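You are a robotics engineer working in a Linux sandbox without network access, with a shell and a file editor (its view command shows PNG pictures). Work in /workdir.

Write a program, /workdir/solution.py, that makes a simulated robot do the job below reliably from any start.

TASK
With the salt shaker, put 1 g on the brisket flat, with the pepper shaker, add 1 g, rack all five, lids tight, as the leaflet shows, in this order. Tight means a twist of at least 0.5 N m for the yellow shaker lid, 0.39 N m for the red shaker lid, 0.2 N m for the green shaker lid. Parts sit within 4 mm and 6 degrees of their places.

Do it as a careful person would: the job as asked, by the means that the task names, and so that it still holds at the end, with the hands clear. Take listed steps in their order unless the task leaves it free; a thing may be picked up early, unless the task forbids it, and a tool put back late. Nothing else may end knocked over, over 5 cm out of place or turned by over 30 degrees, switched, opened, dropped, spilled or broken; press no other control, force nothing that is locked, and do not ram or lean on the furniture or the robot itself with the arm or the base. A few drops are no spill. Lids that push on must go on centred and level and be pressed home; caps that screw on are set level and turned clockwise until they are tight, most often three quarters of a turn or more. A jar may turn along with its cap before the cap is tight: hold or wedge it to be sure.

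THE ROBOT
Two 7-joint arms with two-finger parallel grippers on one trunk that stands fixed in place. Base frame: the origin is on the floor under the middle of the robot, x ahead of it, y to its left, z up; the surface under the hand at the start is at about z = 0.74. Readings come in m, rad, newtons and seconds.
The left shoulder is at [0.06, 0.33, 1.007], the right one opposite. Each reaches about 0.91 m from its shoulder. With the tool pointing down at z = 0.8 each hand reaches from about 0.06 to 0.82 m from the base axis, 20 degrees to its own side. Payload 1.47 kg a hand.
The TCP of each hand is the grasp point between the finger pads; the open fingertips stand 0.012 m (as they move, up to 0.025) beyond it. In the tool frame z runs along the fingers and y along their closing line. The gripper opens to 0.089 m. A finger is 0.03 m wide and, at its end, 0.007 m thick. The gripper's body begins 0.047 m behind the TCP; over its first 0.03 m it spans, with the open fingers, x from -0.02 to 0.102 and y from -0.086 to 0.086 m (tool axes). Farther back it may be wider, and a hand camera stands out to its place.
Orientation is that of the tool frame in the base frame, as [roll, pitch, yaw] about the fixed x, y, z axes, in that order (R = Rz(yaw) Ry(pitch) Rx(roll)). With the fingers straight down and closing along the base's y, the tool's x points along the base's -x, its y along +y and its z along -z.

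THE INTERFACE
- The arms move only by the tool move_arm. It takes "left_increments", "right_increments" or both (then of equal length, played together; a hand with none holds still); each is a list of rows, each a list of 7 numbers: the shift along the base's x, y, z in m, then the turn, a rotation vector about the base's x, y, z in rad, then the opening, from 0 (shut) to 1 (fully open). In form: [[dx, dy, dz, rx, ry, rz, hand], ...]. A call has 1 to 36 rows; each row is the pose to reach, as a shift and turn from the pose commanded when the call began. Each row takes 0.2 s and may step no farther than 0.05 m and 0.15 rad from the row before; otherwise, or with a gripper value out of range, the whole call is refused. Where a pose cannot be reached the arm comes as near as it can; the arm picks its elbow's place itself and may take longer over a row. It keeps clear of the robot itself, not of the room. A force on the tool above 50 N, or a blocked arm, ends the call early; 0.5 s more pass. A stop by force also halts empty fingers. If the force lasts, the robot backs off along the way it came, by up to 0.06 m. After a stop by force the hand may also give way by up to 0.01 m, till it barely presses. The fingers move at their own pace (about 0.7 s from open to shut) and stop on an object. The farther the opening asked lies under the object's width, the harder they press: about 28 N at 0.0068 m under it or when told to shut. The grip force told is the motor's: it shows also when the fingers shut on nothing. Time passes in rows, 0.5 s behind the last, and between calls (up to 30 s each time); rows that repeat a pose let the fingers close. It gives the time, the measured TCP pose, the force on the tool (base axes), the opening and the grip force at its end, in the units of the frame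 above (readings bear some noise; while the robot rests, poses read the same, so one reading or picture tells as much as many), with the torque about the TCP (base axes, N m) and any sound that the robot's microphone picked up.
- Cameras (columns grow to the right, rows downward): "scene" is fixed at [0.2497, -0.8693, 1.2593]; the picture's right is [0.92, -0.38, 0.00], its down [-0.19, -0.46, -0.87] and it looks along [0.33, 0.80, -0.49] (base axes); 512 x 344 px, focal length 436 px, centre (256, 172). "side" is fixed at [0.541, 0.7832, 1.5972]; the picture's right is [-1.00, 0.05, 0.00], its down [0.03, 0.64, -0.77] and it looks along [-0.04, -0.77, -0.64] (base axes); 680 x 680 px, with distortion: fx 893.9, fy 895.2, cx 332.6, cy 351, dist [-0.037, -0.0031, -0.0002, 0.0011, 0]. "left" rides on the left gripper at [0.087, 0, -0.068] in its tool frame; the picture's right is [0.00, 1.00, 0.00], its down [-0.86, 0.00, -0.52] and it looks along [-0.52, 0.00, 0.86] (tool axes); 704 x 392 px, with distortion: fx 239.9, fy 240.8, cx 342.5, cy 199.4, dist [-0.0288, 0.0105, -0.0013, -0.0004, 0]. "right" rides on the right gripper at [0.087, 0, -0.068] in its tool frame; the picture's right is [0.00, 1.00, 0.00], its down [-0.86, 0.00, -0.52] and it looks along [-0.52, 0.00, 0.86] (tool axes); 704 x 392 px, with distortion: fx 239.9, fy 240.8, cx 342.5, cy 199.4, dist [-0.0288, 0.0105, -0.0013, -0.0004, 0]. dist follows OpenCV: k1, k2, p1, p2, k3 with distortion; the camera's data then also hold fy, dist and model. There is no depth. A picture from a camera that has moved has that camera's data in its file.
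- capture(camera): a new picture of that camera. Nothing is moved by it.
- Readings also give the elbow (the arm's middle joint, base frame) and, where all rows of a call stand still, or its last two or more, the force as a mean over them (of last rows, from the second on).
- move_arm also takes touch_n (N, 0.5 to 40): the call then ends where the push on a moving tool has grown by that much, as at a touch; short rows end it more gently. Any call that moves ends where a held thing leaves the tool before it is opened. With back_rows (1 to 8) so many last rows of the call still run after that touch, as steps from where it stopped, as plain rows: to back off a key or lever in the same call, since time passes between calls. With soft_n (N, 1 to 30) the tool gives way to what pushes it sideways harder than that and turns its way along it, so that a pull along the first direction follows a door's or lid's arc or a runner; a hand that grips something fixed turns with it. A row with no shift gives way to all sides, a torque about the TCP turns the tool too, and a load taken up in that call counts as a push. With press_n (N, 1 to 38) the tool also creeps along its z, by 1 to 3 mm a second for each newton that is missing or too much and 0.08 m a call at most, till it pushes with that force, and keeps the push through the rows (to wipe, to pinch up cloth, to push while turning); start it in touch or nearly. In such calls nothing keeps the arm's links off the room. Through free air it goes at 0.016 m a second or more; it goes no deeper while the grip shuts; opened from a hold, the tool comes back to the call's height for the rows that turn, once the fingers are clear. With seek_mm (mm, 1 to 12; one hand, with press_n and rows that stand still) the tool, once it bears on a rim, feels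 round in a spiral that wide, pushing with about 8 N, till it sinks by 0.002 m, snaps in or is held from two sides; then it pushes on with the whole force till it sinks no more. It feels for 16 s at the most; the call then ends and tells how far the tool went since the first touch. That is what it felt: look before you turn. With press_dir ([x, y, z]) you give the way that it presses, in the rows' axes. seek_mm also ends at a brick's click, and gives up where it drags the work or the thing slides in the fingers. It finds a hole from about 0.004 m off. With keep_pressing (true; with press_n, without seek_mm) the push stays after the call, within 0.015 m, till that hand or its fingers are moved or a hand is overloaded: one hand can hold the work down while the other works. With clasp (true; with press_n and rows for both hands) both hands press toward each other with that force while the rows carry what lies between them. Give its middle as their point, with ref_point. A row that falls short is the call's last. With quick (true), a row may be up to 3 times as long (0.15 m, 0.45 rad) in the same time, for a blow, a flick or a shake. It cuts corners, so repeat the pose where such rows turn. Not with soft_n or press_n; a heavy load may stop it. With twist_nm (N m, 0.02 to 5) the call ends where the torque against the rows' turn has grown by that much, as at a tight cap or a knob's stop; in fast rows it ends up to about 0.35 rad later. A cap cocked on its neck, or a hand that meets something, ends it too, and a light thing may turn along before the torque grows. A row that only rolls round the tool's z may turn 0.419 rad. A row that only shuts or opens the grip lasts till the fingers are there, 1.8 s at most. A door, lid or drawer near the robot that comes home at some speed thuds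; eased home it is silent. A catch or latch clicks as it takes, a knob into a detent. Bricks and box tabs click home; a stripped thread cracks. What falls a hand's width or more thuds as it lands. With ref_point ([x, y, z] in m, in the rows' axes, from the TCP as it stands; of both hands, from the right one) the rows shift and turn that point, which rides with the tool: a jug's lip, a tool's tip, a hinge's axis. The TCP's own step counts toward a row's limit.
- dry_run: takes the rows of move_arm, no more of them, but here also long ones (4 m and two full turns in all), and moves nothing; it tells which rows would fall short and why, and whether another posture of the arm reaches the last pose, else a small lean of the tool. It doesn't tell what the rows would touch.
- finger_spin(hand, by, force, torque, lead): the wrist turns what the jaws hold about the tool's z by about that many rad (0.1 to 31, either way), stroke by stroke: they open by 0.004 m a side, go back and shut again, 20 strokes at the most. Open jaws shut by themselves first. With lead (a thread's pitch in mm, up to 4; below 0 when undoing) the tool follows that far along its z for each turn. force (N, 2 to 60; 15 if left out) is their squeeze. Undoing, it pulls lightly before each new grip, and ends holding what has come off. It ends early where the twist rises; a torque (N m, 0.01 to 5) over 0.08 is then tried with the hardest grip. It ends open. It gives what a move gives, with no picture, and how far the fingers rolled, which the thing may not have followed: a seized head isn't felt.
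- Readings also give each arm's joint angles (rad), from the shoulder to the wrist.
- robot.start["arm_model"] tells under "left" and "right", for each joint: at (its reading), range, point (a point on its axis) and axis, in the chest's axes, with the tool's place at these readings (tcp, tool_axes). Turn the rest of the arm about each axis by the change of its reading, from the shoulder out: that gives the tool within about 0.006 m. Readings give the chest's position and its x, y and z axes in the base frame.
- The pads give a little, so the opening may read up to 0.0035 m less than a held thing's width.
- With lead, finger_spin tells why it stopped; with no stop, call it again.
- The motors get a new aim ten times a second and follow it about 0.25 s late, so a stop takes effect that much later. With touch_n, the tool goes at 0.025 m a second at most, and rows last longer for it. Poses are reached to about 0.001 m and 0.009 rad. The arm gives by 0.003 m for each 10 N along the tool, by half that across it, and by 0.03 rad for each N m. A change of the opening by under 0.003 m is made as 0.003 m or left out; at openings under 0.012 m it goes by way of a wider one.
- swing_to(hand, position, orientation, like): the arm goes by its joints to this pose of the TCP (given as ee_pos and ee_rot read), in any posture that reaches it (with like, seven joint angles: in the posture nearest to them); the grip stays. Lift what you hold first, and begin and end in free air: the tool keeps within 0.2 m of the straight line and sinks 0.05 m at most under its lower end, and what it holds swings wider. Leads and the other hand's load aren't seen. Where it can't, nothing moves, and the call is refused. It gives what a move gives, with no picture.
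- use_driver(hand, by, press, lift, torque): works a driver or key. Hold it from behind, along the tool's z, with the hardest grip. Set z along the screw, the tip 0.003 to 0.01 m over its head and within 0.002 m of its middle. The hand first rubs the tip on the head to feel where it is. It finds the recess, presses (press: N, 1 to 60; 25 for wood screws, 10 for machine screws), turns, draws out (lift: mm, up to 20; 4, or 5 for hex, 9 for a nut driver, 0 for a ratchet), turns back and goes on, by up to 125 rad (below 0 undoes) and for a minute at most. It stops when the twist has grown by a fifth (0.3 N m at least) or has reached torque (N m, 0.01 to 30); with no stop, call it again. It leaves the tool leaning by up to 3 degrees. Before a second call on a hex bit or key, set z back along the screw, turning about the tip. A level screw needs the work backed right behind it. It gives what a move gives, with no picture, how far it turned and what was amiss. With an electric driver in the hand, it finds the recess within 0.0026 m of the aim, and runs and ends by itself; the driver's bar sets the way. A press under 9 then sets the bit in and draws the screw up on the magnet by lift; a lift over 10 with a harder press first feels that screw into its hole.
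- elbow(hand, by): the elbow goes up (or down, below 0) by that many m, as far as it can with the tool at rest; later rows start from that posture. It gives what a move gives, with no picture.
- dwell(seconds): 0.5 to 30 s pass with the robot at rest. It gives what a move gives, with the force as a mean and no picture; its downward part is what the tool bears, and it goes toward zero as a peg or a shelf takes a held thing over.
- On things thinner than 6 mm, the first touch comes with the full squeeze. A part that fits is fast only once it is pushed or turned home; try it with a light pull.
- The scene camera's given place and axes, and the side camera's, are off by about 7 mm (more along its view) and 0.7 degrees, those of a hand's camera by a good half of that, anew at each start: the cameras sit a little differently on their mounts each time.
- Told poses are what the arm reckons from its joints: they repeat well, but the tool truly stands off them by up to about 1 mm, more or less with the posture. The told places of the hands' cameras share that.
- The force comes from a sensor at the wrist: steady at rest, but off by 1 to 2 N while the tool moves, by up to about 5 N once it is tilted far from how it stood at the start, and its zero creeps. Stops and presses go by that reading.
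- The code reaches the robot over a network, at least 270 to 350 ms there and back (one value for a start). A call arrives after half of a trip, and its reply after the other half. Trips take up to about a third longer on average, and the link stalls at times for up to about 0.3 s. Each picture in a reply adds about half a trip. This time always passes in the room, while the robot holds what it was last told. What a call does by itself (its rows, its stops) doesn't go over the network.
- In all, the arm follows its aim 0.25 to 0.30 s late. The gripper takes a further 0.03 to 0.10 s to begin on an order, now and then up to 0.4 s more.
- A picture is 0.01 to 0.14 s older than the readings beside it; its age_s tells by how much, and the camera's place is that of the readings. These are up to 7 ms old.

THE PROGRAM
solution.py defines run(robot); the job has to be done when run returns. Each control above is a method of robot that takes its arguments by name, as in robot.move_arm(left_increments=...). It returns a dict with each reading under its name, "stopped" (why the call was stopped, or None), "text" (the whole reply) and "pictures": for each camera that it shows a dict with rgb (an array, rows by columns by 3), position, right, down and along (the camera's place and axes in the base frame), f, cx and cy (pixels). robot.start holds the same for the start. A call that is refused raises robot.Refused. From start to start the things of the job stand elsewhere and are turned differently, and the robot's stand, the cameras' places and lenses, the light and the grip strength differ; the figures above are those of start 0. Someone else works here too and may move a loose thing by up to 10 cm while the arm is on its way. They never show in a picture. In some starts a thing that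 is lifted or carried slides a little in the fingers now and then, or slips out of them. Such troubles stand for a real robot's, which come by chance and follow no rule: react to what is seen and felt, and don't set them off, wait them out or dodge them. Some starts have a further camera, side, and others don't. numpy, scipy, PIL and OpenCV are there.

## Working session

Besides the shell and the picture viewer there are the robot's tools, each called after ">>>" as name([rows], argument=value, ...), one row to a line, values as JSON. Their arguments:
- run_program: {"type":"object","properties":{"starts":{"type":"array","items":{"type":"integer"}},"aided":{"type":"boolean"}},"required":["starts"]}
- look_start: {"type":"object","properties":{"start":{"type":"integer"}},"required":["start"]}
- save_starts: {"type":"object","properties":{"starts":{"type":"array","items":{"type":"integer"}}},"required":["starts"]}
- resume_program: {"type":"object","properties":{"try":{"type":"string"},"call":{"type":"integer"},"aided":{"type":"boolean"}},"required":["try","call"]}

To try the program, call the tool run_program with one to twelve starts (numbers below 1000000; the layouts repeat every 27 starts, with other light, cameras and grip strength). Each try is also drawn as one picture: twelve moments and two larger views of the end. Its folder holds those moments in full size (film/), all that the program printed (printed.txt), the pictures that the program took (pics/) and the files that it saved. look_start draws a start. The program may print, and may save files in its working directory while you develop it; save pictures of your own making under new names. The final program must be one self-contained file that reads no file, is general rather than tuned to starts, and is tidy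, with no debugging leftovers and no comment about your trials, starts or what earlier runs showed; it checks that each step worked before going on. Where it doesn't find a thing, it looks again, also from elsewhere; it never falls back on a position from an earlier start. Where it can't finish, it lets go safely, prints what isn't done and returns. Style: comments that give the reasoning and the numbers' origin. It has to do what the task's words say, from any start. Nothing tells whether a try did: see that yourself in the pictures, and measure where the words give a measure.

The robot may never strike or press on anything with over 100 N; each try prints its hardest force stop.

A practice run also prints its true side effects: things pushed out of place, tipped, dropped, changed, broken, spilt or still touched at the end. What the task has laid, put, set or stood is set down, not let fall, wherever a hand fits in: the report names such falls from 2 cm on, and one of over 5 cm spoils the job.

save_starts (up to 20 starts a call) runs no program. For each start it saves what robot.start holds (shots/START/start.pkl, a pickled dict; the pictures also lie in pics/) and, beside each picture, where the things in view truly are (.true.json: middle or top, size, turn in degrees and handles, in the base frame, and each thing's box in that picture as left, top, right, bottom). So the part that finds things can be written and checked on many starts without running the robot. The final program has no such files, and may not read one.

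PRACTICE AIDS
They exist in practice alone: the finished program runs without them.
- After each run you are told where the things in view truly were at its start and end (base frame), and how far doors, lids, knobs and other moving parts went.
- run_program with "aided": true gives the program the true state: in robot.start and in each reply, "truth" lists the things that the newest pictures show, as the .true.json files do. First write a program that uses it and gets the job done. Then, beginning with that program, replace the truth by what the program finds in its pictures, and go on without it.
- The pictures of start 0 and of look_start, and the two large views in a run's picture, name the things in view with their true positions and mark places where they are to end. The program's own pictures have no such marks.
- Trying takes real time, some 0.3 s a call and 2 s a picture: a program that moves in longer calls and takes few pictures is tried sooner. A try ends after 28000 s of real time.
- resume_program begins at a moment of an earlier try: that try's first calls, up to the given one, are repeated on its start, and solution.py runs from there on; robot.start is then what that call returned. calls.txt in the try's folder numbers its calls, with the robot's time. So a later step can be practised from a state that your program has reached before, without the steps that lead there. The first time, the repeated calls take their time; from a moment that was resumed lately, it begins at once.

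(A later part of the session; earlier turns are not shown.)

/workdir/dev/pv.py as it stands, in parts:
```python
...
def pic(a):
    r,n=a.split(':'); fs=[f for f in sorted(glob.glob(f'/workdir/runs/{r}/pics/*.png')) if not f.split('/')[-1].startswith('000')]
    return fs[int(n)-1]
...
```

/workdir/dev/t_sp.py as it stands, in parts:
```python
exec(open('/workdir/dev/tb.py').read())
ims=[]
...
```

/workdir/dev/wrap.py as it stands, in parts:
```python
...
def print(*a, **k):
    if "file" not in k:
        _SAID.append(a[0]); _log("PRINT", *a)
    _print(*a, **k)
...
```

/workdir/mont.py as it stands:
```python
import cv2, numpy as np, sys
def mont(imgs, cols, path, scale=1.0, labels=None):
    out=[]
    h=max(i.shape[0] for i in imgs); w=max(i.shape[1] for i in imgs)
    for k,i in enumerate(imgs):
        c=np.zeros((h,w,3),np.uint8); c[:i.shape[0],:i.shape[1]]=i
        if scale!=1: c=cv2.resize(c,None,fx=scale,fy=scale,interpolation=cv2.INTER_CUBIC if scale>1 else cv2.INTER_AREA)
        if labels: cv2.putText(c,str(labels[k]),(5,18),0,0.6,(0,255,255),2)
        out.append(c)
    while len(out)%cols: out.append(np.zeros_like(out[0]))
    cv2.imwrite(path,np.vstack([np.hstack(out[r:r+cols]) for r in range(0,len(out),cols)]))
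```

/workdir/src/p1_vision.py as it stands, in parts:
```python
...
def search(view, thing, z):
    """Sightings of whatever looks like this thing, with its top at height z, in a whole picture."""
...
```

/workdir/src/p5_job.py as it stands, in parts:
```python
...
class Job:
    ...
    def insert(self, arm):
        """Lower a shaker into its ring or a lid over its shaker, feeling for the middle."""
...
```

```bash
cd /workdir; ls dev runs | tr '\n' ' '; echo; grep "DOSE strokes" runs/027_start108/log.txt runs/027_start110/log.txt | cut -d: -f2 | tr '\n' ';'; echo; grep -n "dwel" runs/027_start108/log.txt | head -12 | cut -c1-250; cat dev/m_dose.py 2>/dev/null
```

```text
dev: allmock.sh base.py e1.py e2.py e3.py e4.py e5.py e6.py e7.py ed.py g1.py k1.py lg.sh lib5.py m_dose.py m_dose2.py m_drop.py m_keys.py m_lay.py mock.py mounts.pkl pv.py stat.py t_9.py t_bl.py t_br.py t_cal.py t_d.py t_fs.py t_h.py t_ik.py t_ld.py t_ld2.py t_ld3.py t_ly.py t_ly2.py t_m1.py t_meat.py t_meat2.py t_meat3.py t_meat4.py t_ms.py t_ov.py t_p.py t_rt.py t_sc.py t_sh.py t_sh2.py t_sh3.py t_sp.py t_st.py t_tip.py t_vis.py t_w.py tb.py tl.py vis0.py wrap.py  runs: 003_start1 004_start0 005_start0 006_start0 007_start0 008_start0 009_start0 010_start0 010_start14 010_start2 010_start5 011_start14 012_start14 013_start14 015_start0 015_start122 015_start14 015_start16 015_start41 015_start68 015_start95 016_start14 017_start14 018_start14 019_start14 020_start1 020_start10 020_start3 020_start4 020_start6 020_start7 020_start8 020_start9 021_start1 022_start27 022_start29 022_start32 022_start41 023_start28 023_start30 023_start31 023_start33 023_start34 023_start35 023_start37 023_start38 023_start39 023_start41 023_start42 023_start47 024_start54 024_start56 024_start57 024_start58 024_start60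 024_start61 024_start64 024_start66 025_start55 025_start59 025_start62 025_start63 025_start65 025_start67 026_start100 026_start102 026_start103 026_start35 026_start61 026_start81 026_start83 026_start86 026_start94 026_start97 026_start98 026_start99 027_start108 027_start110 027_start113 027_start116 027_start117 027_start121 027_start124 027_start125 027_start126 027_start127 027_start129 027_start131 
DOSE strokes 2 wall 485;DOSE strokes 2 wall 500;DOSE strokes 6 wall 658;DOSE strokes 6 wall 687;DOSE strokes 6 wall 709;DOSE strokes 6 wall 745;DOSE strokes 6 wall 785;DOSE strokes 6 wall 827;DOSE strokes 6 wall 865;DOSE strokes 3 wall 494;DOSE strokes 3 wall 512;DOSE strokes 6 wall 698;DOSE strokes 6 wall 741;DOSE strokes 6 wall 789;DOSE strokes 6 wall 857;DOSE strokes 6 wall 943;DOSE strokes 6 wall 1025;DOSE strokes 6 wall 1100;DOSE strokes 6 wall 1184;DOSE strokes 6 wall 1252;DOSE strokes 6 wall 1349;DOSE strokes 6 wall 1457;DOSE strokes 6 wall 1554;
56:  45 dwel r n0 t90.4 p[445.5,-257.3,793.5] F[0.3,0.6,0.5] M[-0.04,0.08,-0.08] w64.0    
60:  49 dwel r n0 t100.9 p[445.3,-257.3,795.4] F[0.1,0.0,-1.6] M[0.01,0.05,-0.01] w49.6    
62:  51 dwel r n0 t108.0 p[445.3,-257.3,795.4] F[0.0,0.0,0.1] M[-0.02,0.02,-0.01] w60.0    
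66:  55 dwel r n0 t118.6 p[445.4,-257.7,795.3] F[-0.2,0.0,-1.0] M[0.04,0.08,0.01] w49.2    
68:  57 dwel r n0 t125.8 p[445.6,-257.6,795.8] F[-0.1,0.0,0.9] M[0.04,0.09,0.01] w60.0    
72:  61 dwel r n0 t136.2 p[446.0,-257.7,795.5] F[-0.2,0.5,-1.4] M[-0.04,0.04,-0.04] w49.2    
74:  63 dwel r n0 t143.3 p[446.0,-257.7,795.5] F[-0.1,0.8,0.5] M[-0.06,0.03,-0.07] w59.6    
78:  67 dwel r n0 t153.8 p[445.9,-257.8,795.7] F[-0.5,0.0,-0.9] M[0.05,0.06,0.04] w49.2    
80:  69 dwel r n0 t160.9 p[445.9,-257.9,795.7] F[-0.2,0.3,1.0] M[0.03,0.09,0.0] w59.6    
84:  73 dwel r n0 t171.3 p[445.8,-258.0,795.3] F[-0.1,0.4,-1.1] M[0.01,0.08,-0.03] w49.2    
86:  75 dwel r n0 t178.5 p[445.5,-257.6,795.8] F[0.4,0.1,0.9] M[0.02,0.13,-0.05] w59.6    
90:  79 dwel r n0 t189.0 p[445.4,-257.6,795.5] F[-0.1,0.3,-0.9] M[0.02,0.1,-0.02] w49.2    
def _main(job):
    job.survey([arm.view(job.scene.mounts[arm.hand], job.robot.start) for arm in job.arms])
    sc, pl, robot = job.scene, job.planner, job.robot
    T0 = _time.time()
    easy = [c for c in TINS if pl.side_hold(sc.things["shaker", c], sc.things["shaker", c].top)]
    key = int(round(job.robot.start["left_ee_pos"][0] * 1e4))
    colour = _WHICH.get(min(_WHICH, key=lambda k: length(np.array(k) - sc.caddy[:2])))
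    tin = sc.things["shaker", colour]
    _log("DOSE colour", colour)
    def weigh(n):
        if not pl.side_hold(tin, tin.top):
            job.shift(tin, [spot for spot in pl.free_spots(tin, tin.top)[:30] if pl.side_hold(tin, spot)])
        hold = job.reach_for(tin, lambda: pl.side_hold(tin, tin.top)); arm = hold.arm
        low = arm.aim; out = []
        def mean():
            return robot.dwell(seconds=5.0)[arm.hand + "_mean force"][2]
        last = mean()
        for k in range(n):
            arm.play([(low, 0.06)] * 2); arm.grip(0.0)
            arm.play([(shifted(low, 0.002 * UP), 0.0)] * 3)
            f1 = mean()
            arm.grip(0.06)
            f0 = mean()
            out.append((f0 + last) / 2 - f1 if k else f0 - f1); last = f0
        _log("DOSE weights", np.round(out, 3).tolist(), "mean", round(np.mean(out), 4), "se", round(np.std(out) / np.sqrt(n - 1), 4), "wall", int(_time.time() - T0))
        job.leave(arm)
        return arm
    def closeups(arm):
        for dx, dy in ((-0.06, 0), (0.0, 0), (0.06, 0)):
            axes = tool_axes(0.0, 31 * DEG)
            pose = (sc.meat + (dx - 0.02, dy, 0.135) - axes @ np.array([0.087, 0, -0.068]), axes)
            if dx < 0:
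                job.travel(arm, shifted(pose, 0.15 * UP))
            arm.move([pose], FULL_OPEN); arm.move([pose]); arm.view(sc.mounts[arm.hand]); _log("DOSE closeup", _PICS[0])
        arm.move([shifted(pose, 0.16 * UP)])
    def shake(groups):
        arm = job.take(tin, lambda: pl.side_hold(tin, tin.top)); place = tin.stood
        plans = pl.seasonings(arm, tin, arm.grasp, arm.lean, arm.pose)
        path, poses = next((plan for plan in plans if arm.can_follow(plan[0] + plan[1][::3])), (None, None))
        arm.move(path); arm.way_out = poses[::-1]
        arm.play([(pose, 0.0) for pose in poses + poses[-1:]])
        for dx, count in groups:
            at = shifted(poses[-1], (dx, 0, 0))
            if dx:
                arm.move([at], 0.0, step=0.01)
            arm.play(([(shifted(at, SHAKING_STROKE * UP), 0.0)] * 2 + [(at, 0.0)] * 2) * count, quick=True)
            _log("DOSE strokes", count, "wall", int(_time.time() - T0))
        if dx:
            arm.move([poses[-1]], 0.0, step=0.01)
        job.leave(arm); job.set_down(arm, [place] + pl.free_spots(tin, place))
        return arm
    arm = weigh(14)
    closeups(arm)
    shake([(-0.055, 2), (0.05, 2)] if colour == "white" else [(-0.055, 3), (0.05, 3)])
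    closeups(arm)
    shake([(0, 6)] * (7 if colour == "white" else 12))
    weigh(14)
```

```bash
cd /workdir; grep "DOSE closeup" runs/027_start108/log.txt runs/027_start110/log.txt; ls runs/027_start108/pics | tail -14; cat dev/pv.py; grep -n "weigh\|dwell" dev/e*.py | head -20
```

```text
runs/027_start108/log.txt:DOSE closeup 15
runs/027_start108/log.txt:DOSE closeup 16
runs/027_start108/log.txt:DOSE closeup 17
runs/027_start108/log.txt:DOSE closeup 22
runs/027_start108/log.txt:DOSE closeup 23
runs/027_start108/log.txt:DOSE closeup 24
runs/027_start110/log.txt:DOSE closeup 15
runs/027_start110/log.txt:DOSE closeup 16
runs/027_start110/log.txt:DOSE closeup 17
runs/027_start110/log.txt:DOSE closeup 22
runs/027_start110/log.txt:DOSE closeup 23
runs/027_start110/log.txt:DOSE closeup 24
215_right.json
215_right.png
220_right.json
220_right.png
222_right.json
222_right.png
226_right.json
226_right.png
244_right.json
244_right.png
252_right.json
252_right.png
254_right.json
254_right.png
# pv.py scale cols RUN:N ... -> v/a.png (N = capture number)
import sys,glob,cv2; sys.path.insert(0,'/workdir')
from mont import mont
def pic(a):
    r,n=a.split(':'); fs=[f for f in sorted(glob.glob(f'/workdir/runs/{r}/pics/*.png')) if not f.split('/')[-1].startswith('000')]
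    return fs[int(n)-1]
if __name__=='__main__':
    fs=[pic(a) for a in sys.argv[3:]]; print([f.split('/')[-1] for f in fs])
    mont([cv2.imread(f) for f in fs],int(sys.argv[2]),'/workdir/v/a.png',scale=float(sys.argv[1]),labels=sys.argv[3:])
dev/e1.py:10:    b.by(h,[0,0,0.14]); b.dwell(h,2)
dev/e1.py:14:    b.dwell(h,3); r=b.cap('right'); b.cap('scene');b.cap('side')
dev/e2.py:8:    weigh(b,h,p)
dev/e5.py:4:def weigh2(b,h,p,n):
dev/e5.py:8:        b.dwell(h,1.5); f1=b.last[h+'_mean force']
dev/e5.py:9:        b.grip(h,0.06); b.dwell(h,1.5); f0=b.last[h+'_mean force']
dev/e5.py:11:    b.show=show; log('weights',np.round(out,2).tolist(),'mean',round(np.mean(out),4),'se',round(np.std(out)/np.sqrt(n-1),4),'wall',int(time.time()-T0))
dev/e5.py:17:    weigh2(b,h,p,14)
dev/e5.py:30:    weigh2(b,h,p,14)
```

```bash
cd /workdir; cat dev/e5.py; grep -h "weights" runs/0*/printed.txt runs/0[01]*/log.txt 2>/dev/null | cut -c1-220; python3 dev/pv.py 1 2 027_start108:16 027_start108:23 027_start110:16 027_start110:23
```

```text
import time
T0=time.time()
r=np.radians
def weigh2(b,h,p,n):
    show=b.show; b.show=lambda *a:None; out=[]
    for k in range(n):
        b.go(h,p+[0,0,0.002],step=0.02,hold=2)
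        b.dwell(h,1.5); f1=b.last[h+'_mean force']
        b.grip(h,0.06); b.dwell(h,1.5); f0=b.last[h+'_mean force']
        out.append(f0[2]-f1[2]); b.go(h,p); b.grip(h,0)
    b.show=show; log('weights',np.round(out,2).tolist(),'mean',round(np.mean(out),4),'se',round(np.std(out)/np.sqrt(n-1),4),'wall',int(time.time()-T0))
def season(b,T,name):
    h='right'; c=np.array(T[name]['centre']); br=np.array(T['brisket flat']['centre'])
    R=side(r(50),r(25)); p=np.array([c[0],c[1],0.79]); pre=p-0.08*R[:,2]+[0,0,0.1]
    q,e=b.kin[h].ik(pre,R,[0.5,0.2,0,2.3,1.2,0.5,0],200); b.swing(h,pre,R,q)
    b.go(h,p-0.08*R[:,2]); b.go(h,p,step=0.02); b.grip(h,0); b.cap(h)
    weigh2(b,h,p,14)
    b.by(h,[0,0,0.14]); b.cap(h)
    R2=side(0,r(10)); over=np.array([br[0]+0.05,br[1],0.92]); look=np.array([br[0]-0.13,br[1],0.90])
    def peek(): b.go(h,look,side(0,r(25))); b.cap(h); b.go(h,over,R2)
    b.go(h,over,R2); peek()
    def shake(n):
        b.roll(h,np.pi if b.q(h)[6]<0 else -np.pi); p1,R1=b.cmd[h]; done=0
        while done<n and time.time()-T0<1500:
            k=min(8,n-done); b.rows(h,([(p1+[0,0,0.05],R1,0)]*2+[(p1,R1,0)]*2)*k,quick=True,tag='shake'); done+=k
            log('shakes',done,'wall',int(time.time()-T0))
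        b.roll(h,-np.pi)
    shake(0); peek(); shake(2); peek(); shake(88); peek()
    b.go(h,p+[0,0,0.14],R); b.go(h,p+[0,0,0.01]); b.go(h,p-[0,0,0.005],step=0.003,touch_n=3); b.grip(h,0.06); b.go(h,p); b.grip(h,0)
    weigh2(b,h,p,14)
def about(b,h,piv,axis,a,rstep=0.14,shift=(0,0,0),tag='turn',**kw):
    p,R=b.cmd[h]; n=int(abs(a)/rstep)+1
    rows=[(piv+rot(axis*a*(i+1)/n)@(p-piv)+np.array(shift)*(i+1)/n,rot(axis*a*(i+1)/n)@R,b.g[h]) for i in range(n)]
    return b.rows(h,rows+rows[-1:]*kw.pop('hold',0),tag,**kw)
def state(b,c):
    T=things(b.last)
    try:
        j=T[JAR[c]]; l=T[c+' shaker lid']; k=T['spice caddy']
        log('      jar',j['centre'],j['yaw'],j['tilt'],'rel',(j['yaw']-l['yaw'])%360,'lid',l['centre'],l['tilt'],'caddy',k['centre'],k['yaw'],k['tilt'])
    except KeyError as e: log('      missing',e)
def rack(b,T,h,c,R,R2=None):
    j=np.array(T[JAR[c]]['centre']); l=np.array(T[c+' shaker lid']['centre']); g=ring(T,c); R2=R if R2 is None else R2
    sw(b,h,[j[0],j[1],0.95],R); b.cap(h)
    b.go(h,[j[0],j[1],0.828],g=0.78,hold=2); b.grip(h,0)
    b.go(h,[j[0],j[1],0.97]); b.go(h,[g[0],g[1],0.97],R2);b.go(h,[g[0],g[1],0.875],hold=2); b.cap(h)
    b.go(h,[g[0],g[1],0.83],step=0.005,touch_n=4); state(b,c)
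    if b.pose(h)[0][2]>0.853:
        b.go(h,hold=5,press_n=10,seek_mm=4); state(b,c)
        b.go(h,b.cmd[h][0]-[0,0,0.03],step=0.005,touch_n=4)
    b.grip(h,0.066); b.by(h,[0,0,0.12]); state(b,c); b.cap(h)
    j=np.array(things(b.last)[JAR[c]]['centre'])
    b.go(h,[l[0],l[1],0.92],R,g=0.78); b.cap(h)
    b.go(h,[l[0],l[1],0.78]); b.go(h,[l[0],l[1],0.75],step=0.004,touch_n=3); b.by(h,[0,0,0.004]); b.grip(h,0)
    dz=b.pose(h)[0][2]-0.74
    b.go(h,[l[0],l[1],0.93]); b.cap(h); b.go(h,[j[0],j[1],0.93],R2); b.go(h,[j[0],j[1],0.865+dz],hold=2); b.cap(h); state(b,c)
    b.go(h,[j[0],j[1],0.82+dz],step=0.003,touch_n=3); state(b,c)
    return j
DN=np.array([0,0,-1.])
def rundown(b,h,c,j,span,strokes):
    "strokes about the vertical, pressed by position"
    p0,R0=b.pose(h); piv=np.array([j[0],j[1],0.85]); z=p0[2]
    about(b,h,piv,DN,-span/2,rstep=0.4 if span>2.5 else 0.14); base=b.cmd[h]
    for k in range(strokes):
        b.go(h,[base[0][0],base[0][1],z-0.005],hold=2,tag='press'); hit=False
        for part in range(2):
            rr=about(b,h,piv,DN,span/2,rstep=0.2 if span>2.5 else 0.14,shift=(0,0,-0.003*span/2/6.28),twist_nm=0.08,hold=0); state(b,c)
            if rr['stopped']: hit=True; break
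        z=b.pose(h)[0][2]
        b.go(h,[b.cmd[h][0][0],b.cmd[h][0][1],z],tag='ease'); b.grip(h,0.06)
        a=rotvec(base[1]@b.cmd[h][1].T)@DN
        if a>0.3: a-=2*np.pi
        for part in range(2): about(b,h,piv,DN,a/2,rstep=0.4 if span>2.5 else 0.14)
        b.go(h,[base[0][0],base[0][1],z],base[1]); b.grip(h,0)
        if hit: break
    return z
def wedge(b,h,c,j,T,z,press,mode,lst):
    foot=np.array([j[0],j[1],0.757]); d=np.array(T['spice caddy']['centre'])-j; d[2]=0; d/=np.linalg.norm(d); log('dir',d)
    p,R=b.cmd[h]; turned=0
    for amt in lst:
        tilt=rot(np.cross([0,0,1],d)*amt/0.105); ax=tilt@DN
        def pose(a):
            S=rot(DN*a); pj=np.array([j[0],j[1],0]); pp=pj+S@(p-pj)
            if mode=='tilt': return foot+tilt@(pp-foot)+ax*press,tilt@S@R,0
            return pp+d*amt+DN*press,S@R,0
        b.go(h,*pose(turned)[:2],step=0.005,rstep=0.04,hold=3,tag=f'wedge {amt}'); state(b,c)
        rr=b.rows(h,[pose(turned+0.05*(i+1)) for i in range(8)]+[pose(turned+0.4)]*2,'twist',twist_nm=0.6); state(b,c); turned+=0.4
        if rr['stopped'] or np.hypot(*rr[h+'_ft_force'][:2])>13: break
    b.cap('side')
    b.go(h,p,rot(DN*(turned-0.1))@R,step=0.005,rstep=0.04,hold=2,tag='upright'); b.grip(h,0.06); state(b,c); b.by(h,[0,0,0.08]); state(b,c); b.cap(h)
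def run(robot):
    b=Bot(robot); T=things(robot.start); key=round(robot.start['left_ee_pos'][0],3); h='left'
    if key==0.514: return season(b,T,'salt shaker')
    if key==0.503: return season(b,T,'pepper shaker')
    sw(b,'right',[0.35,-0.55,1.05],leaned(0,r(10)))
    if key in(0.489,0.438):
        R=down(r(-40)); j=rack(b,T,h,'red',R); z=rundown(b,h,'red',j,5.0,4)
        wedge(b,h,'red',j,T,z,0.012,'tilt' if key==0.489 else 'shift',[0,0.004,0.007,0.009,0.011,0.013,0.015,0.017,0.019,0.021,0.024])
    if key==0.346:
        R=leaned(r(-25),r(20)); j=rack(b,T,h,'red',R,leaned(r(-40),r(20))); z=rundown(b,h,'red',j,2.2,8)
        wedge(b,h,'red',j,T,z,0.02,'tilt',[0,0.006,0.010,0.013,0.016,0.019])
    if key==0.437:
        R=down(r(-40)); j=rack(b,T,h,'red',R); z=rundown(b,h,'red',j,5.0,4)
        wedge(b,h,'red',j,T,z,0.025,'tilt',[0,0.004,0.007,0.009,0.011,0.013,0.015,0.017,0.019,0.021,0.024])
    if key==0.427:
        for c,R,R2 in (('black',down(r(-30)),leaned(r(-40),r(0))),('white',leaned(r(-50),r(18)),leaned(r(-40),r(18)))):
            j=rack(b,T,h,c,R,R2); p=b.cmd[h][0].copy()
            for dz in (0.006,0.012,0.018,0.024,0.030,0.036):
                rr=b.go(h,p-[0,0,dz],step=0.002,hold=3,tag='push'); state(b,c)
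                if 'click' in rr['text']: break
            b.go(h,b.pose(h)[0],hold=2); b.by(h,[0,0,0.004],hold=3,tag='pull'); state(b,c); b.grip(h,0.066); b.by(h,[0,0,0.1]); state(b,c); b.cap(h)
weights [1.78, 1.86, 1.81, 1.74, 1.74, 1.76, 1.74, 1.84, 1.78, 1.78, 1.77, 1.86, 1.91, 1.8] mean 1.7979 se 0.014 wall 211
weights [1.56, 1.74, 1.61, 1.65, 1.65, 1.66, 1.67, 1.58, 1.6, 1.64, 1.64, 1.68, 1.55, 1.61] mean 1.6314 se 0.0136 wall 4803
weights [1.09, 1.05, 1.13, 1.09, 0.98, 1.04, 1.02, 1.11, 1.11, 1.08, 1.12, 1.07, 0.99, 1.16] mean 1.0743 se 0.0141 wall 220
weights [0.92, 0.98, 1.01, 0.96, 1.0, 0.91, 0.95, 0.98, 0.93, 1.05, 1.03, 0.98, 1.03, 0.99] mean 0.98 se 0.0114 wall 2483
['170_right.png', '212_right.png', '169_right.png', '213_right.png']
```

View /workdir/v/a.png

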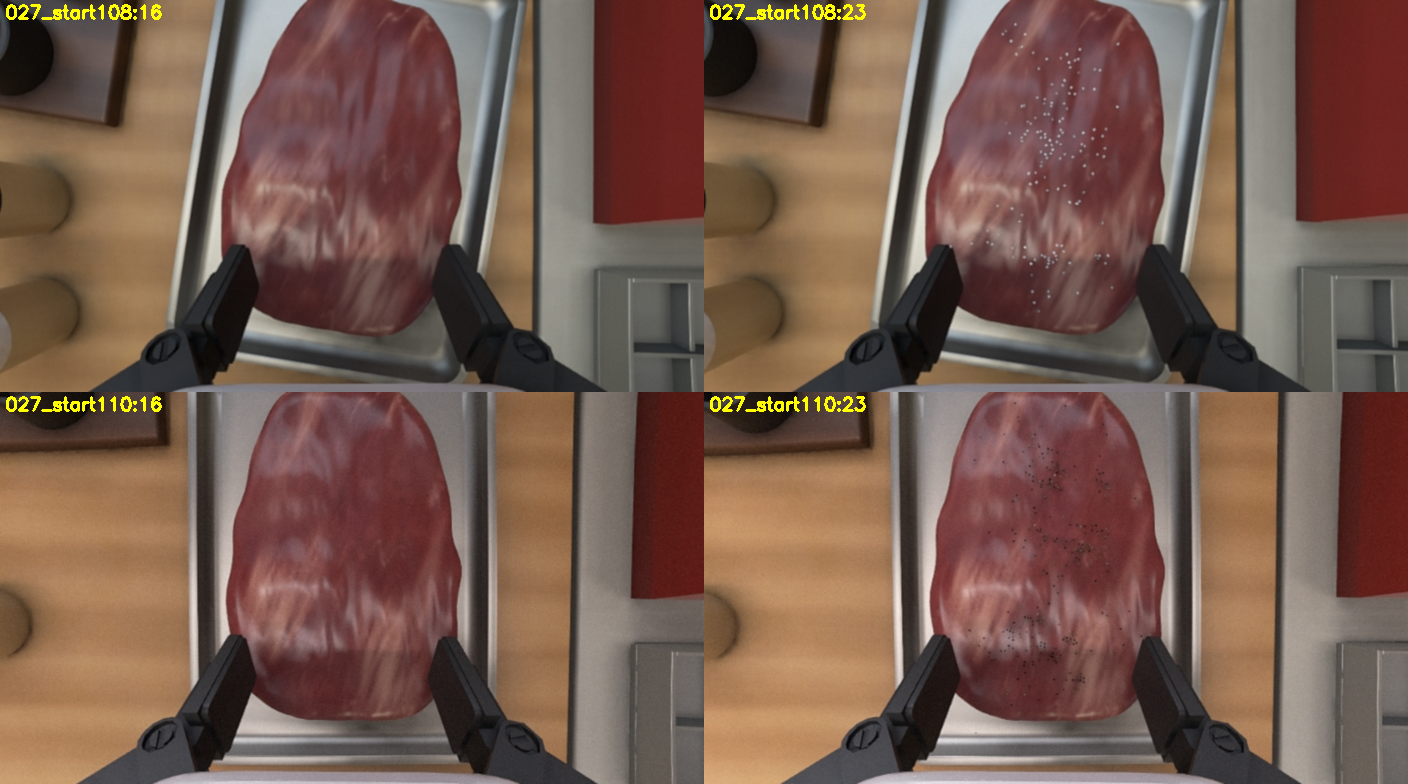

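```bash
cd /workdir; grep -n "SHAKING_STROKE\|^def tipping" -A0 src/*.py; sed -n '/^def tipping/,/^class/p' src/p4_plan.py | head -30; cat > dev/t_cnt.py <<'E'
import sys,glob,cv2,json,re,numpy as np
sys.path.insert(0,'/workdir'); sys.path.insert(0,'/workdir/dev')
from scipy import ndimage
from pv import pic
out=[]
for d in sorted(glob.glob('/workdir/runs/027_*')):
    L=open(d+'/log.txt').read(); col=re.search(r'DOSE colour (\w+)',L)[1]; ns=[int(x) for x in re.findall(r'DOSE closeup (\d+)',L)]
    if len(ns)<6: continue
    r=d.split('/')[-1]; res=[]
    for k in range(3):
        a,b=[cv2.imread(pic(f'{r}:{ns[k+j]}')).astype(np.float32) for j in (0,3)]
        ga,gb=[x[...,1 if col=='white' else 2] for x in (a,b)]
        w=np.eye(2,3,dtype=np.float32)
        _,w=cv2.findTransformECC(gb,ga,w,cv2.MOTION_AFFINE)
        ga=cv2.warpAffine(ga,w,ga.shape[::-1],flags=cv2.INTER_CUBIC+cv2.WARP_INVERSE_MAP)
        df=(gb-ga)*(1 if col=='white' else -1)
        s=cv2.GaussianBlur(df,(0,0),0.7)-cv2.GaussianBlur(df,(0,0),4)
        meat=ndimage.binary_erosion(ndimage.binary_fill_holes(ndimage.binary_opening((a[...,2]>1.25*a[...,1])&(a[...,0]>0.8*a[...,1]),iterations=3)),iterations=2); meat[:,:200]=0; meat[:,500:]=0
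        sd=1.48*np.median(np.abs(s[meat])); pk=(s==ndimage.maximum_filter(s,3))&(s>max(4*sd,5))&meat
        ys,xs=np.nonzero(pk); res.append((len(ys),round(float(sd),1),round(float(np.median(s[pk])),1)))
        if k==1:
            hist=np.histogram(ys,bins=[0,105,215,392])[0]; v=b.astype(np.uint8)[0:392,200:500].copy(); v=cv2.resize(v,None,fx=1.3,fy=1.3,interpolation=cv2.INTER_CUBIC); cv2.putText(v,r[4:],(3,15),0,.5,(0,255,255),1); out.append(v)
    print(r,col,res,hist)
out+= [out[0]*0]*(12-len(out))
cv2.imwrite('/workdir/v/a.png',np.vstack([np.hstack(out[i:i+4]) for i in (0,4,8)]))
E
python3 dev/t_cnt.py
```

```text
src/p4_plan.py:24:SHAKING_STROKE = 0.05
--
src/p4_plan.py:79:def tipping(meat, lean, azimuth, sense):
--
src/p5_job.py:341:        stroke = [(shifted(poses[-1], SHAKING_STROKE * UP), 0.0)] * 2 + [(poses[-1], 0.0)] * 2
def tipping(meat, lean, azimuth, sense):
    """Poses that roll a tin from upright to mouth down, with its stream aimed at the meat all along."""
    poses = []
    for share in np.linspace(0, 1, 31):
        axes = tool_axes(azimuth, lean + share * (SHAKING_TILT - 2 * lean)) @ turn(sense * share * np.pi * UP)
        height = HOVER + min(1.0, 1.5 * share) * (SHAKING_HEIGHT - HOVER)
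        # The grains land 0.095 m along the tin's axis from the fingers.
        poses.append((at_height(meat - 0.095 * axes @ up_in_tool(lean), height), axes))
    return poses


class Planner:
027_start108 white [(111, 1.1, 43.3), (154, 1.2, 40.7), (158, 1.4, 35.2)] [35 70 49]
027_start110 black [(174, 2.3, 19.9), (241, 2.4, 17.8), (165, 1.8, 14.0)] [85 63 93]
027_start113 white [(133, 1.7, 51.0), (208, 1.8, 47.4), (226, 2.2, 45.1)] [57 68 83]
027_start116 black [(196, 2.9, 19.4), (189, 2.6, 16.4), (189, 2.7, 15.3)] [59 59 71]
027_start117 white [(84, 1.6, 54.1), (122, 1.5, 59.8), (169, 1.8, 40.3)] [39 58 25]
027_start121 black [(155, 2.7, 39.8), (223, 2.8, 31.4), (243, 2.9, 23.1)] [87 70 66]
027_start124 white [(124, 1.6, 65.4), (169, 1.9, 58.3), (170, 1.7, 56.4)] [40 68 61]
027_start125 black [(145, 1.2, 14.0), (247, 1.2, 12.0), (232, 1.3, 9.9)] [110  64  73]
027_start126 white [(96, 2.2, 50.6), (149, 1.4, 49.5), (175, 1.8, 47.3)] [44 69 36]
027_start127 black [(152, 1.3, 27.2), (233, 1.2, 18.3), (169, 1.4, 16.7)] [82 89 62]
027_start131 black [(196, 2.4, 22.7), (267, 2.5, 21.1), (221, 2.3, 20.5)] [ 89  66 112]
```

View /workdir/v/a.png

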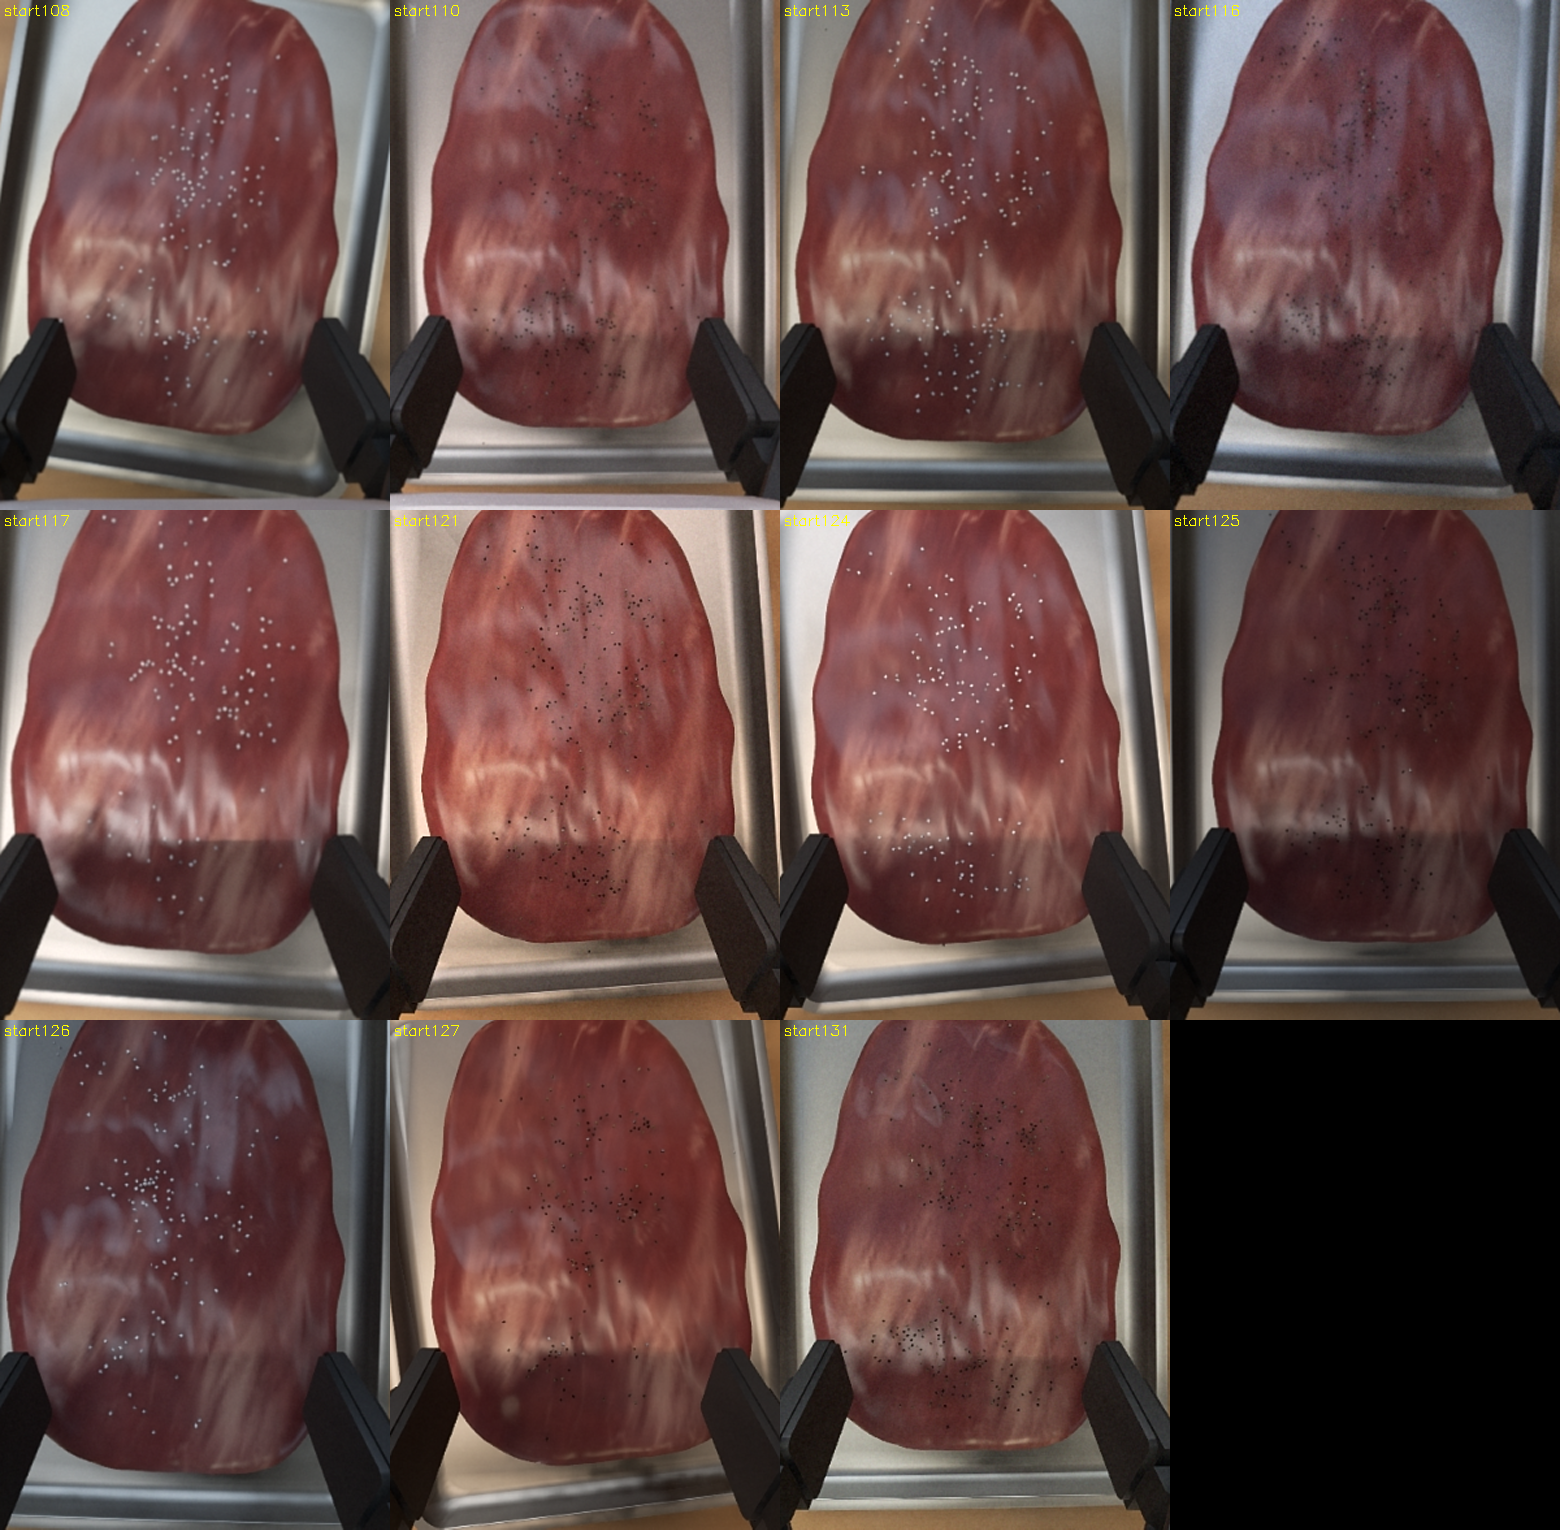

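```bash
cd /workdir; ls runs/027_start108 runs/010_start0; grep -rli "spil" runs/*/*.txt | head; tail -5 runs/027_start108/calls.txt | cut -c1-300; sed -n 1,78p src/p4_plan.py
```

```text
runs/010_start0:
calls.txt
film
film.png
pics
printed.txt
solution.py

runs/027_start108:
calls.txt
film
film.png
log.txt
pics
printed.txt
solution.py
state.txt
296 774.9 s move_arm
297 780.7 s dwell
298 782.0 s move_arm
299 787.9 s dwell
300 790.2 s move_arm
# ---------------------------------------------------------------- choosing how to hold and carry

HOVER = 0.965  # TCP height for travel: the fingertips pass over the skewers
CARRY = CADDY_FLOOR + 0.12  # a carried thing's foot passes 16 mm over the racked lids
ASIDE = 0.07  # from this far back the camera sees past what the hand holds
PINCH = 0.016  # a thing's axis passes the pads this far behind their tips
PLAY = 0.012  # the fingers open this much wider than the thing
AZIMUTH_STEP = 15 * DEG
LEANS = np.array([0, 15, 25, 35, 45, 52]) * DEG
SCREW_LEANS = LEANS[:4]
SIDE_LEANS = np.array([65, 55]) * DEG
# Holds on a lying shaker that keep the camera off the bench both before and after it is stood
# up: the camera's side (degrees from the sieve), the lean, the pads' distance from the sieve.
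LYING_HOLDS = [(0, -25, 0.045), (0, -25, 0.033), (0, -15, 0.04), (180, 45, 0.045), (180, 45, 0.033), (180, 35, 0.033)]

# A jar tilted by 14 degrees bears on both sides of its ring (4 mm of play, 22 mm deep).
WEDGE_TILT = 13 * DEG
WEDGE_TWIST = 57 * DEG
# The fingers must close along the tilt, or the lid works out of them; they start ahead of it.
WEDGE_LEAD = 18 * DEG

SHAKING_TILT = 145 * DEG
SHAKING_HEIGHT = MEAT_TOP + 0.14
SHAKING_STROKE = 0.05


@dataclass(eq=False)
class Hold:
    """A way to hold an upright thing at some place, and to come and go."""
    arm: Arm
    thing: Thing
    lean: float
    azimuth: float
    grasp: np.ndarray
    retreat: float
    inserting: bool
    cost: float

    def pose(self, top, rise=0.0, back=0.0):
        axes = tool_axes(self.azimuth, self.lean)
        return top - axes @ self.grasp + rise * UP - back * heading(self.azimuth), axes

    def route(self, top):
        """Poses from the thing's place up to the travelling height."""
        seat = self.pose(top)
        over = CARRY - (top[2] - self.thing.height)
        hover = self.pose(top, max(over, HOVER - seat[0][2]), self.retreat)
        if self.inserting:
            return [seat, self.pose(top, over), self.pose(top, over, self.retreat), hover]
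        tips = posed(hand_points(2 * self.thing.radius), seat)[:, 2].min()
        highest = top[2] + self.thing.radius * (self.thing.lying is not None)
        return [seat, self.pose(top, min(highest - tips, 0.045) + 0.014), hover]


def grasp_of(thing, lean, depth=0.018):
    """Where a thing's top is to sit in the tool frame; the pads pinch a shaker `depth` under it."""
    if thing.kind == "lid":
        # The pads' lowest corner stays 2.5 mm over the bench, or reaches 3 mm under a lid on its jar.
        depth = thing.height - PINCH * np.cos(lean) - PAD_HALF * np.sin(lean) + (0.003 if thing.placed else -0.0025)
    return (fingertip(2 * thing.radius) - PINCH) * UP + depth * up_in_tool(lean)


def load_points(thing, grasp, lean):
    return cylinder_points(grasp, thing.radius, thing.height, up_in_tool(lean))


def tightness(gap):
    """Cost of passing something closely: nothing from 20 mm on, and forbidden under 2 mm."""
    return np.inf if gap < 0.002 else 5 * max(0.0, 1 - gap / 0.02) ** 2


def wedged(pose, top, way, tilt, twist):
    """The pose that holds a racked jar's lid once the jar is tilted that way and the lid twisted."""
    foot = at_height(top, CADDY_FLOOR)
    pose = spun(spun(pose, foot, -twist * UP), foot + 0.02 * way, tilt * np.cross(UP, way))
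    return shifted(pose, -0.003 * way * tilt / WEDGE_TILT)  # the foot slides back to the ring's wall
```

```bash
cd /workdir; sed -n 88,206p src/p4_plan.py; sed -n 252,269p src/p4_plan.py
```

```text
class Planner:
    """Chooses hands, leans and paths that the arms reach and that pass clear of everything."""

    def __init__(self, scene, arms):
        self.scene, self.arms = scene, arms

    def gap(self, poses, points, ignore=()):
        return self.scene.clearance(np.concatenate([posed(points, pose) for pose in poses]), ignore)

    def holds(self, arm, thing, top, leans, inserting=False, depth=0.018, every=False):
        """The cheaper ways (or every way) for an arm to hold a thing with its top here."""
        radial = azimuth_of(top - arm.shoulder)
        holds = [Hold(arm, thing, lean, radial + k * AZIMUTH_STEP,
                      arm.grasp if arm.load is thing else grasp_of(thing, lean, depth), retreat, inserting,
                      0.12 * abs(k) + 3 * retreat)
                 for lean in leans for k in range(-8, 9) for retreat in ((ASIDE,) if inserting else (0.0, ASIDE))]
        routes = [hold.route(top) for hold in holds]
        joints, reached = arm.chain.solve([pose for route in routes for pose in route])
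        reached = reached.reshape(len(holds), -1).all(1)
        joints = joints.reshape(len(holds), -1, 7)
        ignore = (thing, self.scene.host_of(thing)) if inserting or thing.placed else (thing,)
        kept, best = [], dict.fromkeys(leans, np.inf)
        for k in sorted(np.flatnonzero(reached), key=lambda k: holds[k].cost):
            hold, route = holds[k], routes[k]
            # The wrist is 0.25 m behind the TCP and has to keep away from the trunk.
            if not every and hold.cost > best[hold.lean] + 0.5 or posed(-0.25 * UP, route[-1])[0] < 0.2:
                continue
            upper = route[1:2] + along(route[1:], 0.025, ROW_TWIST)
            hand = hand_points(2 * thing.radius + PLAY)
            gap = min(self.gap(between(route[1], route[0], 0.025, ROW_TWIST) + upper, hand, ignore),
                      self.gap(upper, load_points(thing, hold.grasp, hold.lean), ignore),
                      self.scene.clearance(arm.chain.wrist_points(joints[k, 0]), ignore))
            elbow = joints[k, :, 3]
            hold.cost += tightness(gap) + 2 * max(0.0, 1.0 - elbow.min()) + 3 * max(0.0, elbow.max() - 2.6)
            if np.isfinite(hold.cost):
                kept.append(hold)
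                best[hold.lean] = min(best[hold.lean], hold.cost)
        return sorted(kept, key=lambda hold: hold.cost)

    def carry(self, arm, load, start, end, ignore=()):
        """A path for a loaded hand: straight if that is clear, else higher or nearer the robot."""
        points = np.concatenate([hand_points(0.05), load])
        for shift in ((0, 0, 0), (0, 0, 0.06), (-0.08, 0, 0.06), (-0.16, 0, 0.0), (-0.16, 0, 0.06)):
            path = [shifted(start, shift), shifted(end, shift), end] if any(shift) else [end]
            poses = along([start] + path, 0.02, ROW_TWIST)
            needed = min(0.012, self.gap([start, end], points, ignore) - 0.002)
            if self.gap(poses, points, ignore) > needed and arm.chain.follows(poses[::2]):
                return path
        return None

    def transfer(self, thing, goal, inserting, busy):
        """The best hold to take a thing by so that the same hand can put it at the goal; or None."""
        pairs = []
        for arm in self.arms:
            picks = self.holds(arm, thing, thing.top, LEANS)
            leans = sorted({pick.lean for pick in picks})
            places = self.holds(arm, thing, goal, leans, inserting) if leans else []
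            # Upright holds are the surest, and a change of hands takes time.
            pairs += [(pick.cost + place.cost + 3 * pick.lean ** 2 + 0.5 * pick.lean + 0.4 * (arm is not busy)
                       + 0.2 * abs(pick.azimuth - place.azimuth), pick, place)
                      for pick, place in product(picks, places)
                      if pick.lean == place.lean and abs(pick.azimuth - place.azimuth) < 2.4]
        for _, pick, place in sorted(pairs, key=lambda pair: pair[0])[:12]:
            if self.carry(pick.arm, load_points(thing, pick.grasp, pick.lean), pick.route(thing.top)[-1],
                          place.route(goal)[-1], (thing,)):
                return pick
        return None

    def placing(self, arm, goal, inserting):
        """The best hold for the arm's load at the goal and the path to its hovering pose; or None."""
        now = azimuth_of(np.cross(UP, arm.pose[1][:, 1]))
        holds = self.holds(arm, arm.load, goal, [arm.lean], inserting)
        for hold in sorted(holds, key=lambda hold: hold.cost + 0.2 * abs(wrap(hold.azimuth - now)))[:8]:
            route = hold.route(goal)
            path = self.carry(arm, load_points(arm.load, arm.grasp, arm.lean), arm.pose, route[-1])
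            if path and arm.can_follow(path + route[::-1]):
                return hold, path
        return None

    def room_at(self, thing, spot):
        """The gap that would be left round a thing standing here."""
        return self.scene.clearance(at_height(spot, BENCH + 0.005)[None], (thing,)) - thing.radius

    def free_spots(self, thing, near):
        """Places for a thing's top where it would stand apart from all else, the near and roomy first."""
        spots = [np.array([x, y, BENCH + thing.height])
                 for x, y in product(np.arange(0.42, 0.70, 0.025), np.arange(-0.3, 0.31, 0.025))]
        rooms = [self.room_at(thing, spot) for spot in spots]
        costs = [length((spot - near) * LEVEL) + 8 * max(0.0, 0.04 - room) for spot, room in zip(spots, rooms)]
        return [spots[k] for k in np.argsort(costs) if rooms[k] > 0.015]

    def side_hold(self, tin, top):
        """The best hold on the side of a tin standing here from which it can be tipped; or None."""
        arm = min(self.arms, key=lambda arm: length(arm.shoulder - self.scene.meat))
        holds = [hold for hold in self.holds(arm, tin, top, SIDE_LEANS, depth=0.045, every=True) if hold.cost < 3.2]
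        holds.sort(key=lambda hold: hold.cost + 6 * (SIDE_LEANS[0] - hold.lean))
        return next((hold for hold in holds[:12]
                     if any(self.seasonings(arm, tin, hold.grasp, hold.lean, hold.route(top)[-1]))), None)

    def lying_hold(self, shaker):
        """The best hold across a lying shaker from which the hand can stand it up; or None.

        The wrist has to be over the sieve's end, so that it ends up above the bench.
        """
        holds = []
        for arm, (side, lean, depth) in product(self.arms, LYING_HOLDS):
            azimuth, lean = shaker.lying + side * DEG, lean * DEG
            # With the axis 11 mm behind the tips, the pads' corners stay 4 mm over the bench.
            grasp = (fingertip(2 * shaker.radius) - 0.011) * UP + depth * shaker.axis @ tool_axes(azimuth, lean)
            hold = Hold(arm, shaker, lean, azimuth, grasp, 0.0, False, 0.0)
            route = hold.route(shaker.top)
            hold.cost = tightness(self.gap(route[:1] + along(route, 0.02, ROW_TWIST),
                                           hand_points(2 * shaker.radius + 1.5 * PLAY), (shaker,)))
            if np.isfinite(hold.cost) and arm.chain.follows(route) and posed(-0.25 * UP, route[-1])[0] > 0.2:
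                holds.append(hold)
        return min(holds, key=lambda hold: hold.cost, default=None)

            if cost < least and hold.arm.chain.solve(poses)[1].all():
                best, least = (hold, span, way), cost
        return best

    def can_swing(self, arm, pose):
        """Does the hand pass well clear of everything if the joints go straight to this pose?"""
        joints = np.linspace(arm.reading("joint angles"), arm.chain.solve([pose])[0][0], 16)
        poses = list(zip(*arm.chain.forward(joints)[:2]))
        return self.scene.room is None or self.gap(poses, hand_points(FULL_OPEN)) > 0.025

    @staticmethod
    def viewpoint(arm, point, azimuths, distance, lean):
        """The first pose within reach that looks at a point along one of these azimuths; or None."""
        poses = [(at_height(point - distance * heading(azimuth), 1.0), tool_axes(azimuth, lean))
                 for azimuth in azimuths]
        return next((pose for pose, reached in zip(poses, arm.chain.solve(poses)[1]) if reached), None)
```

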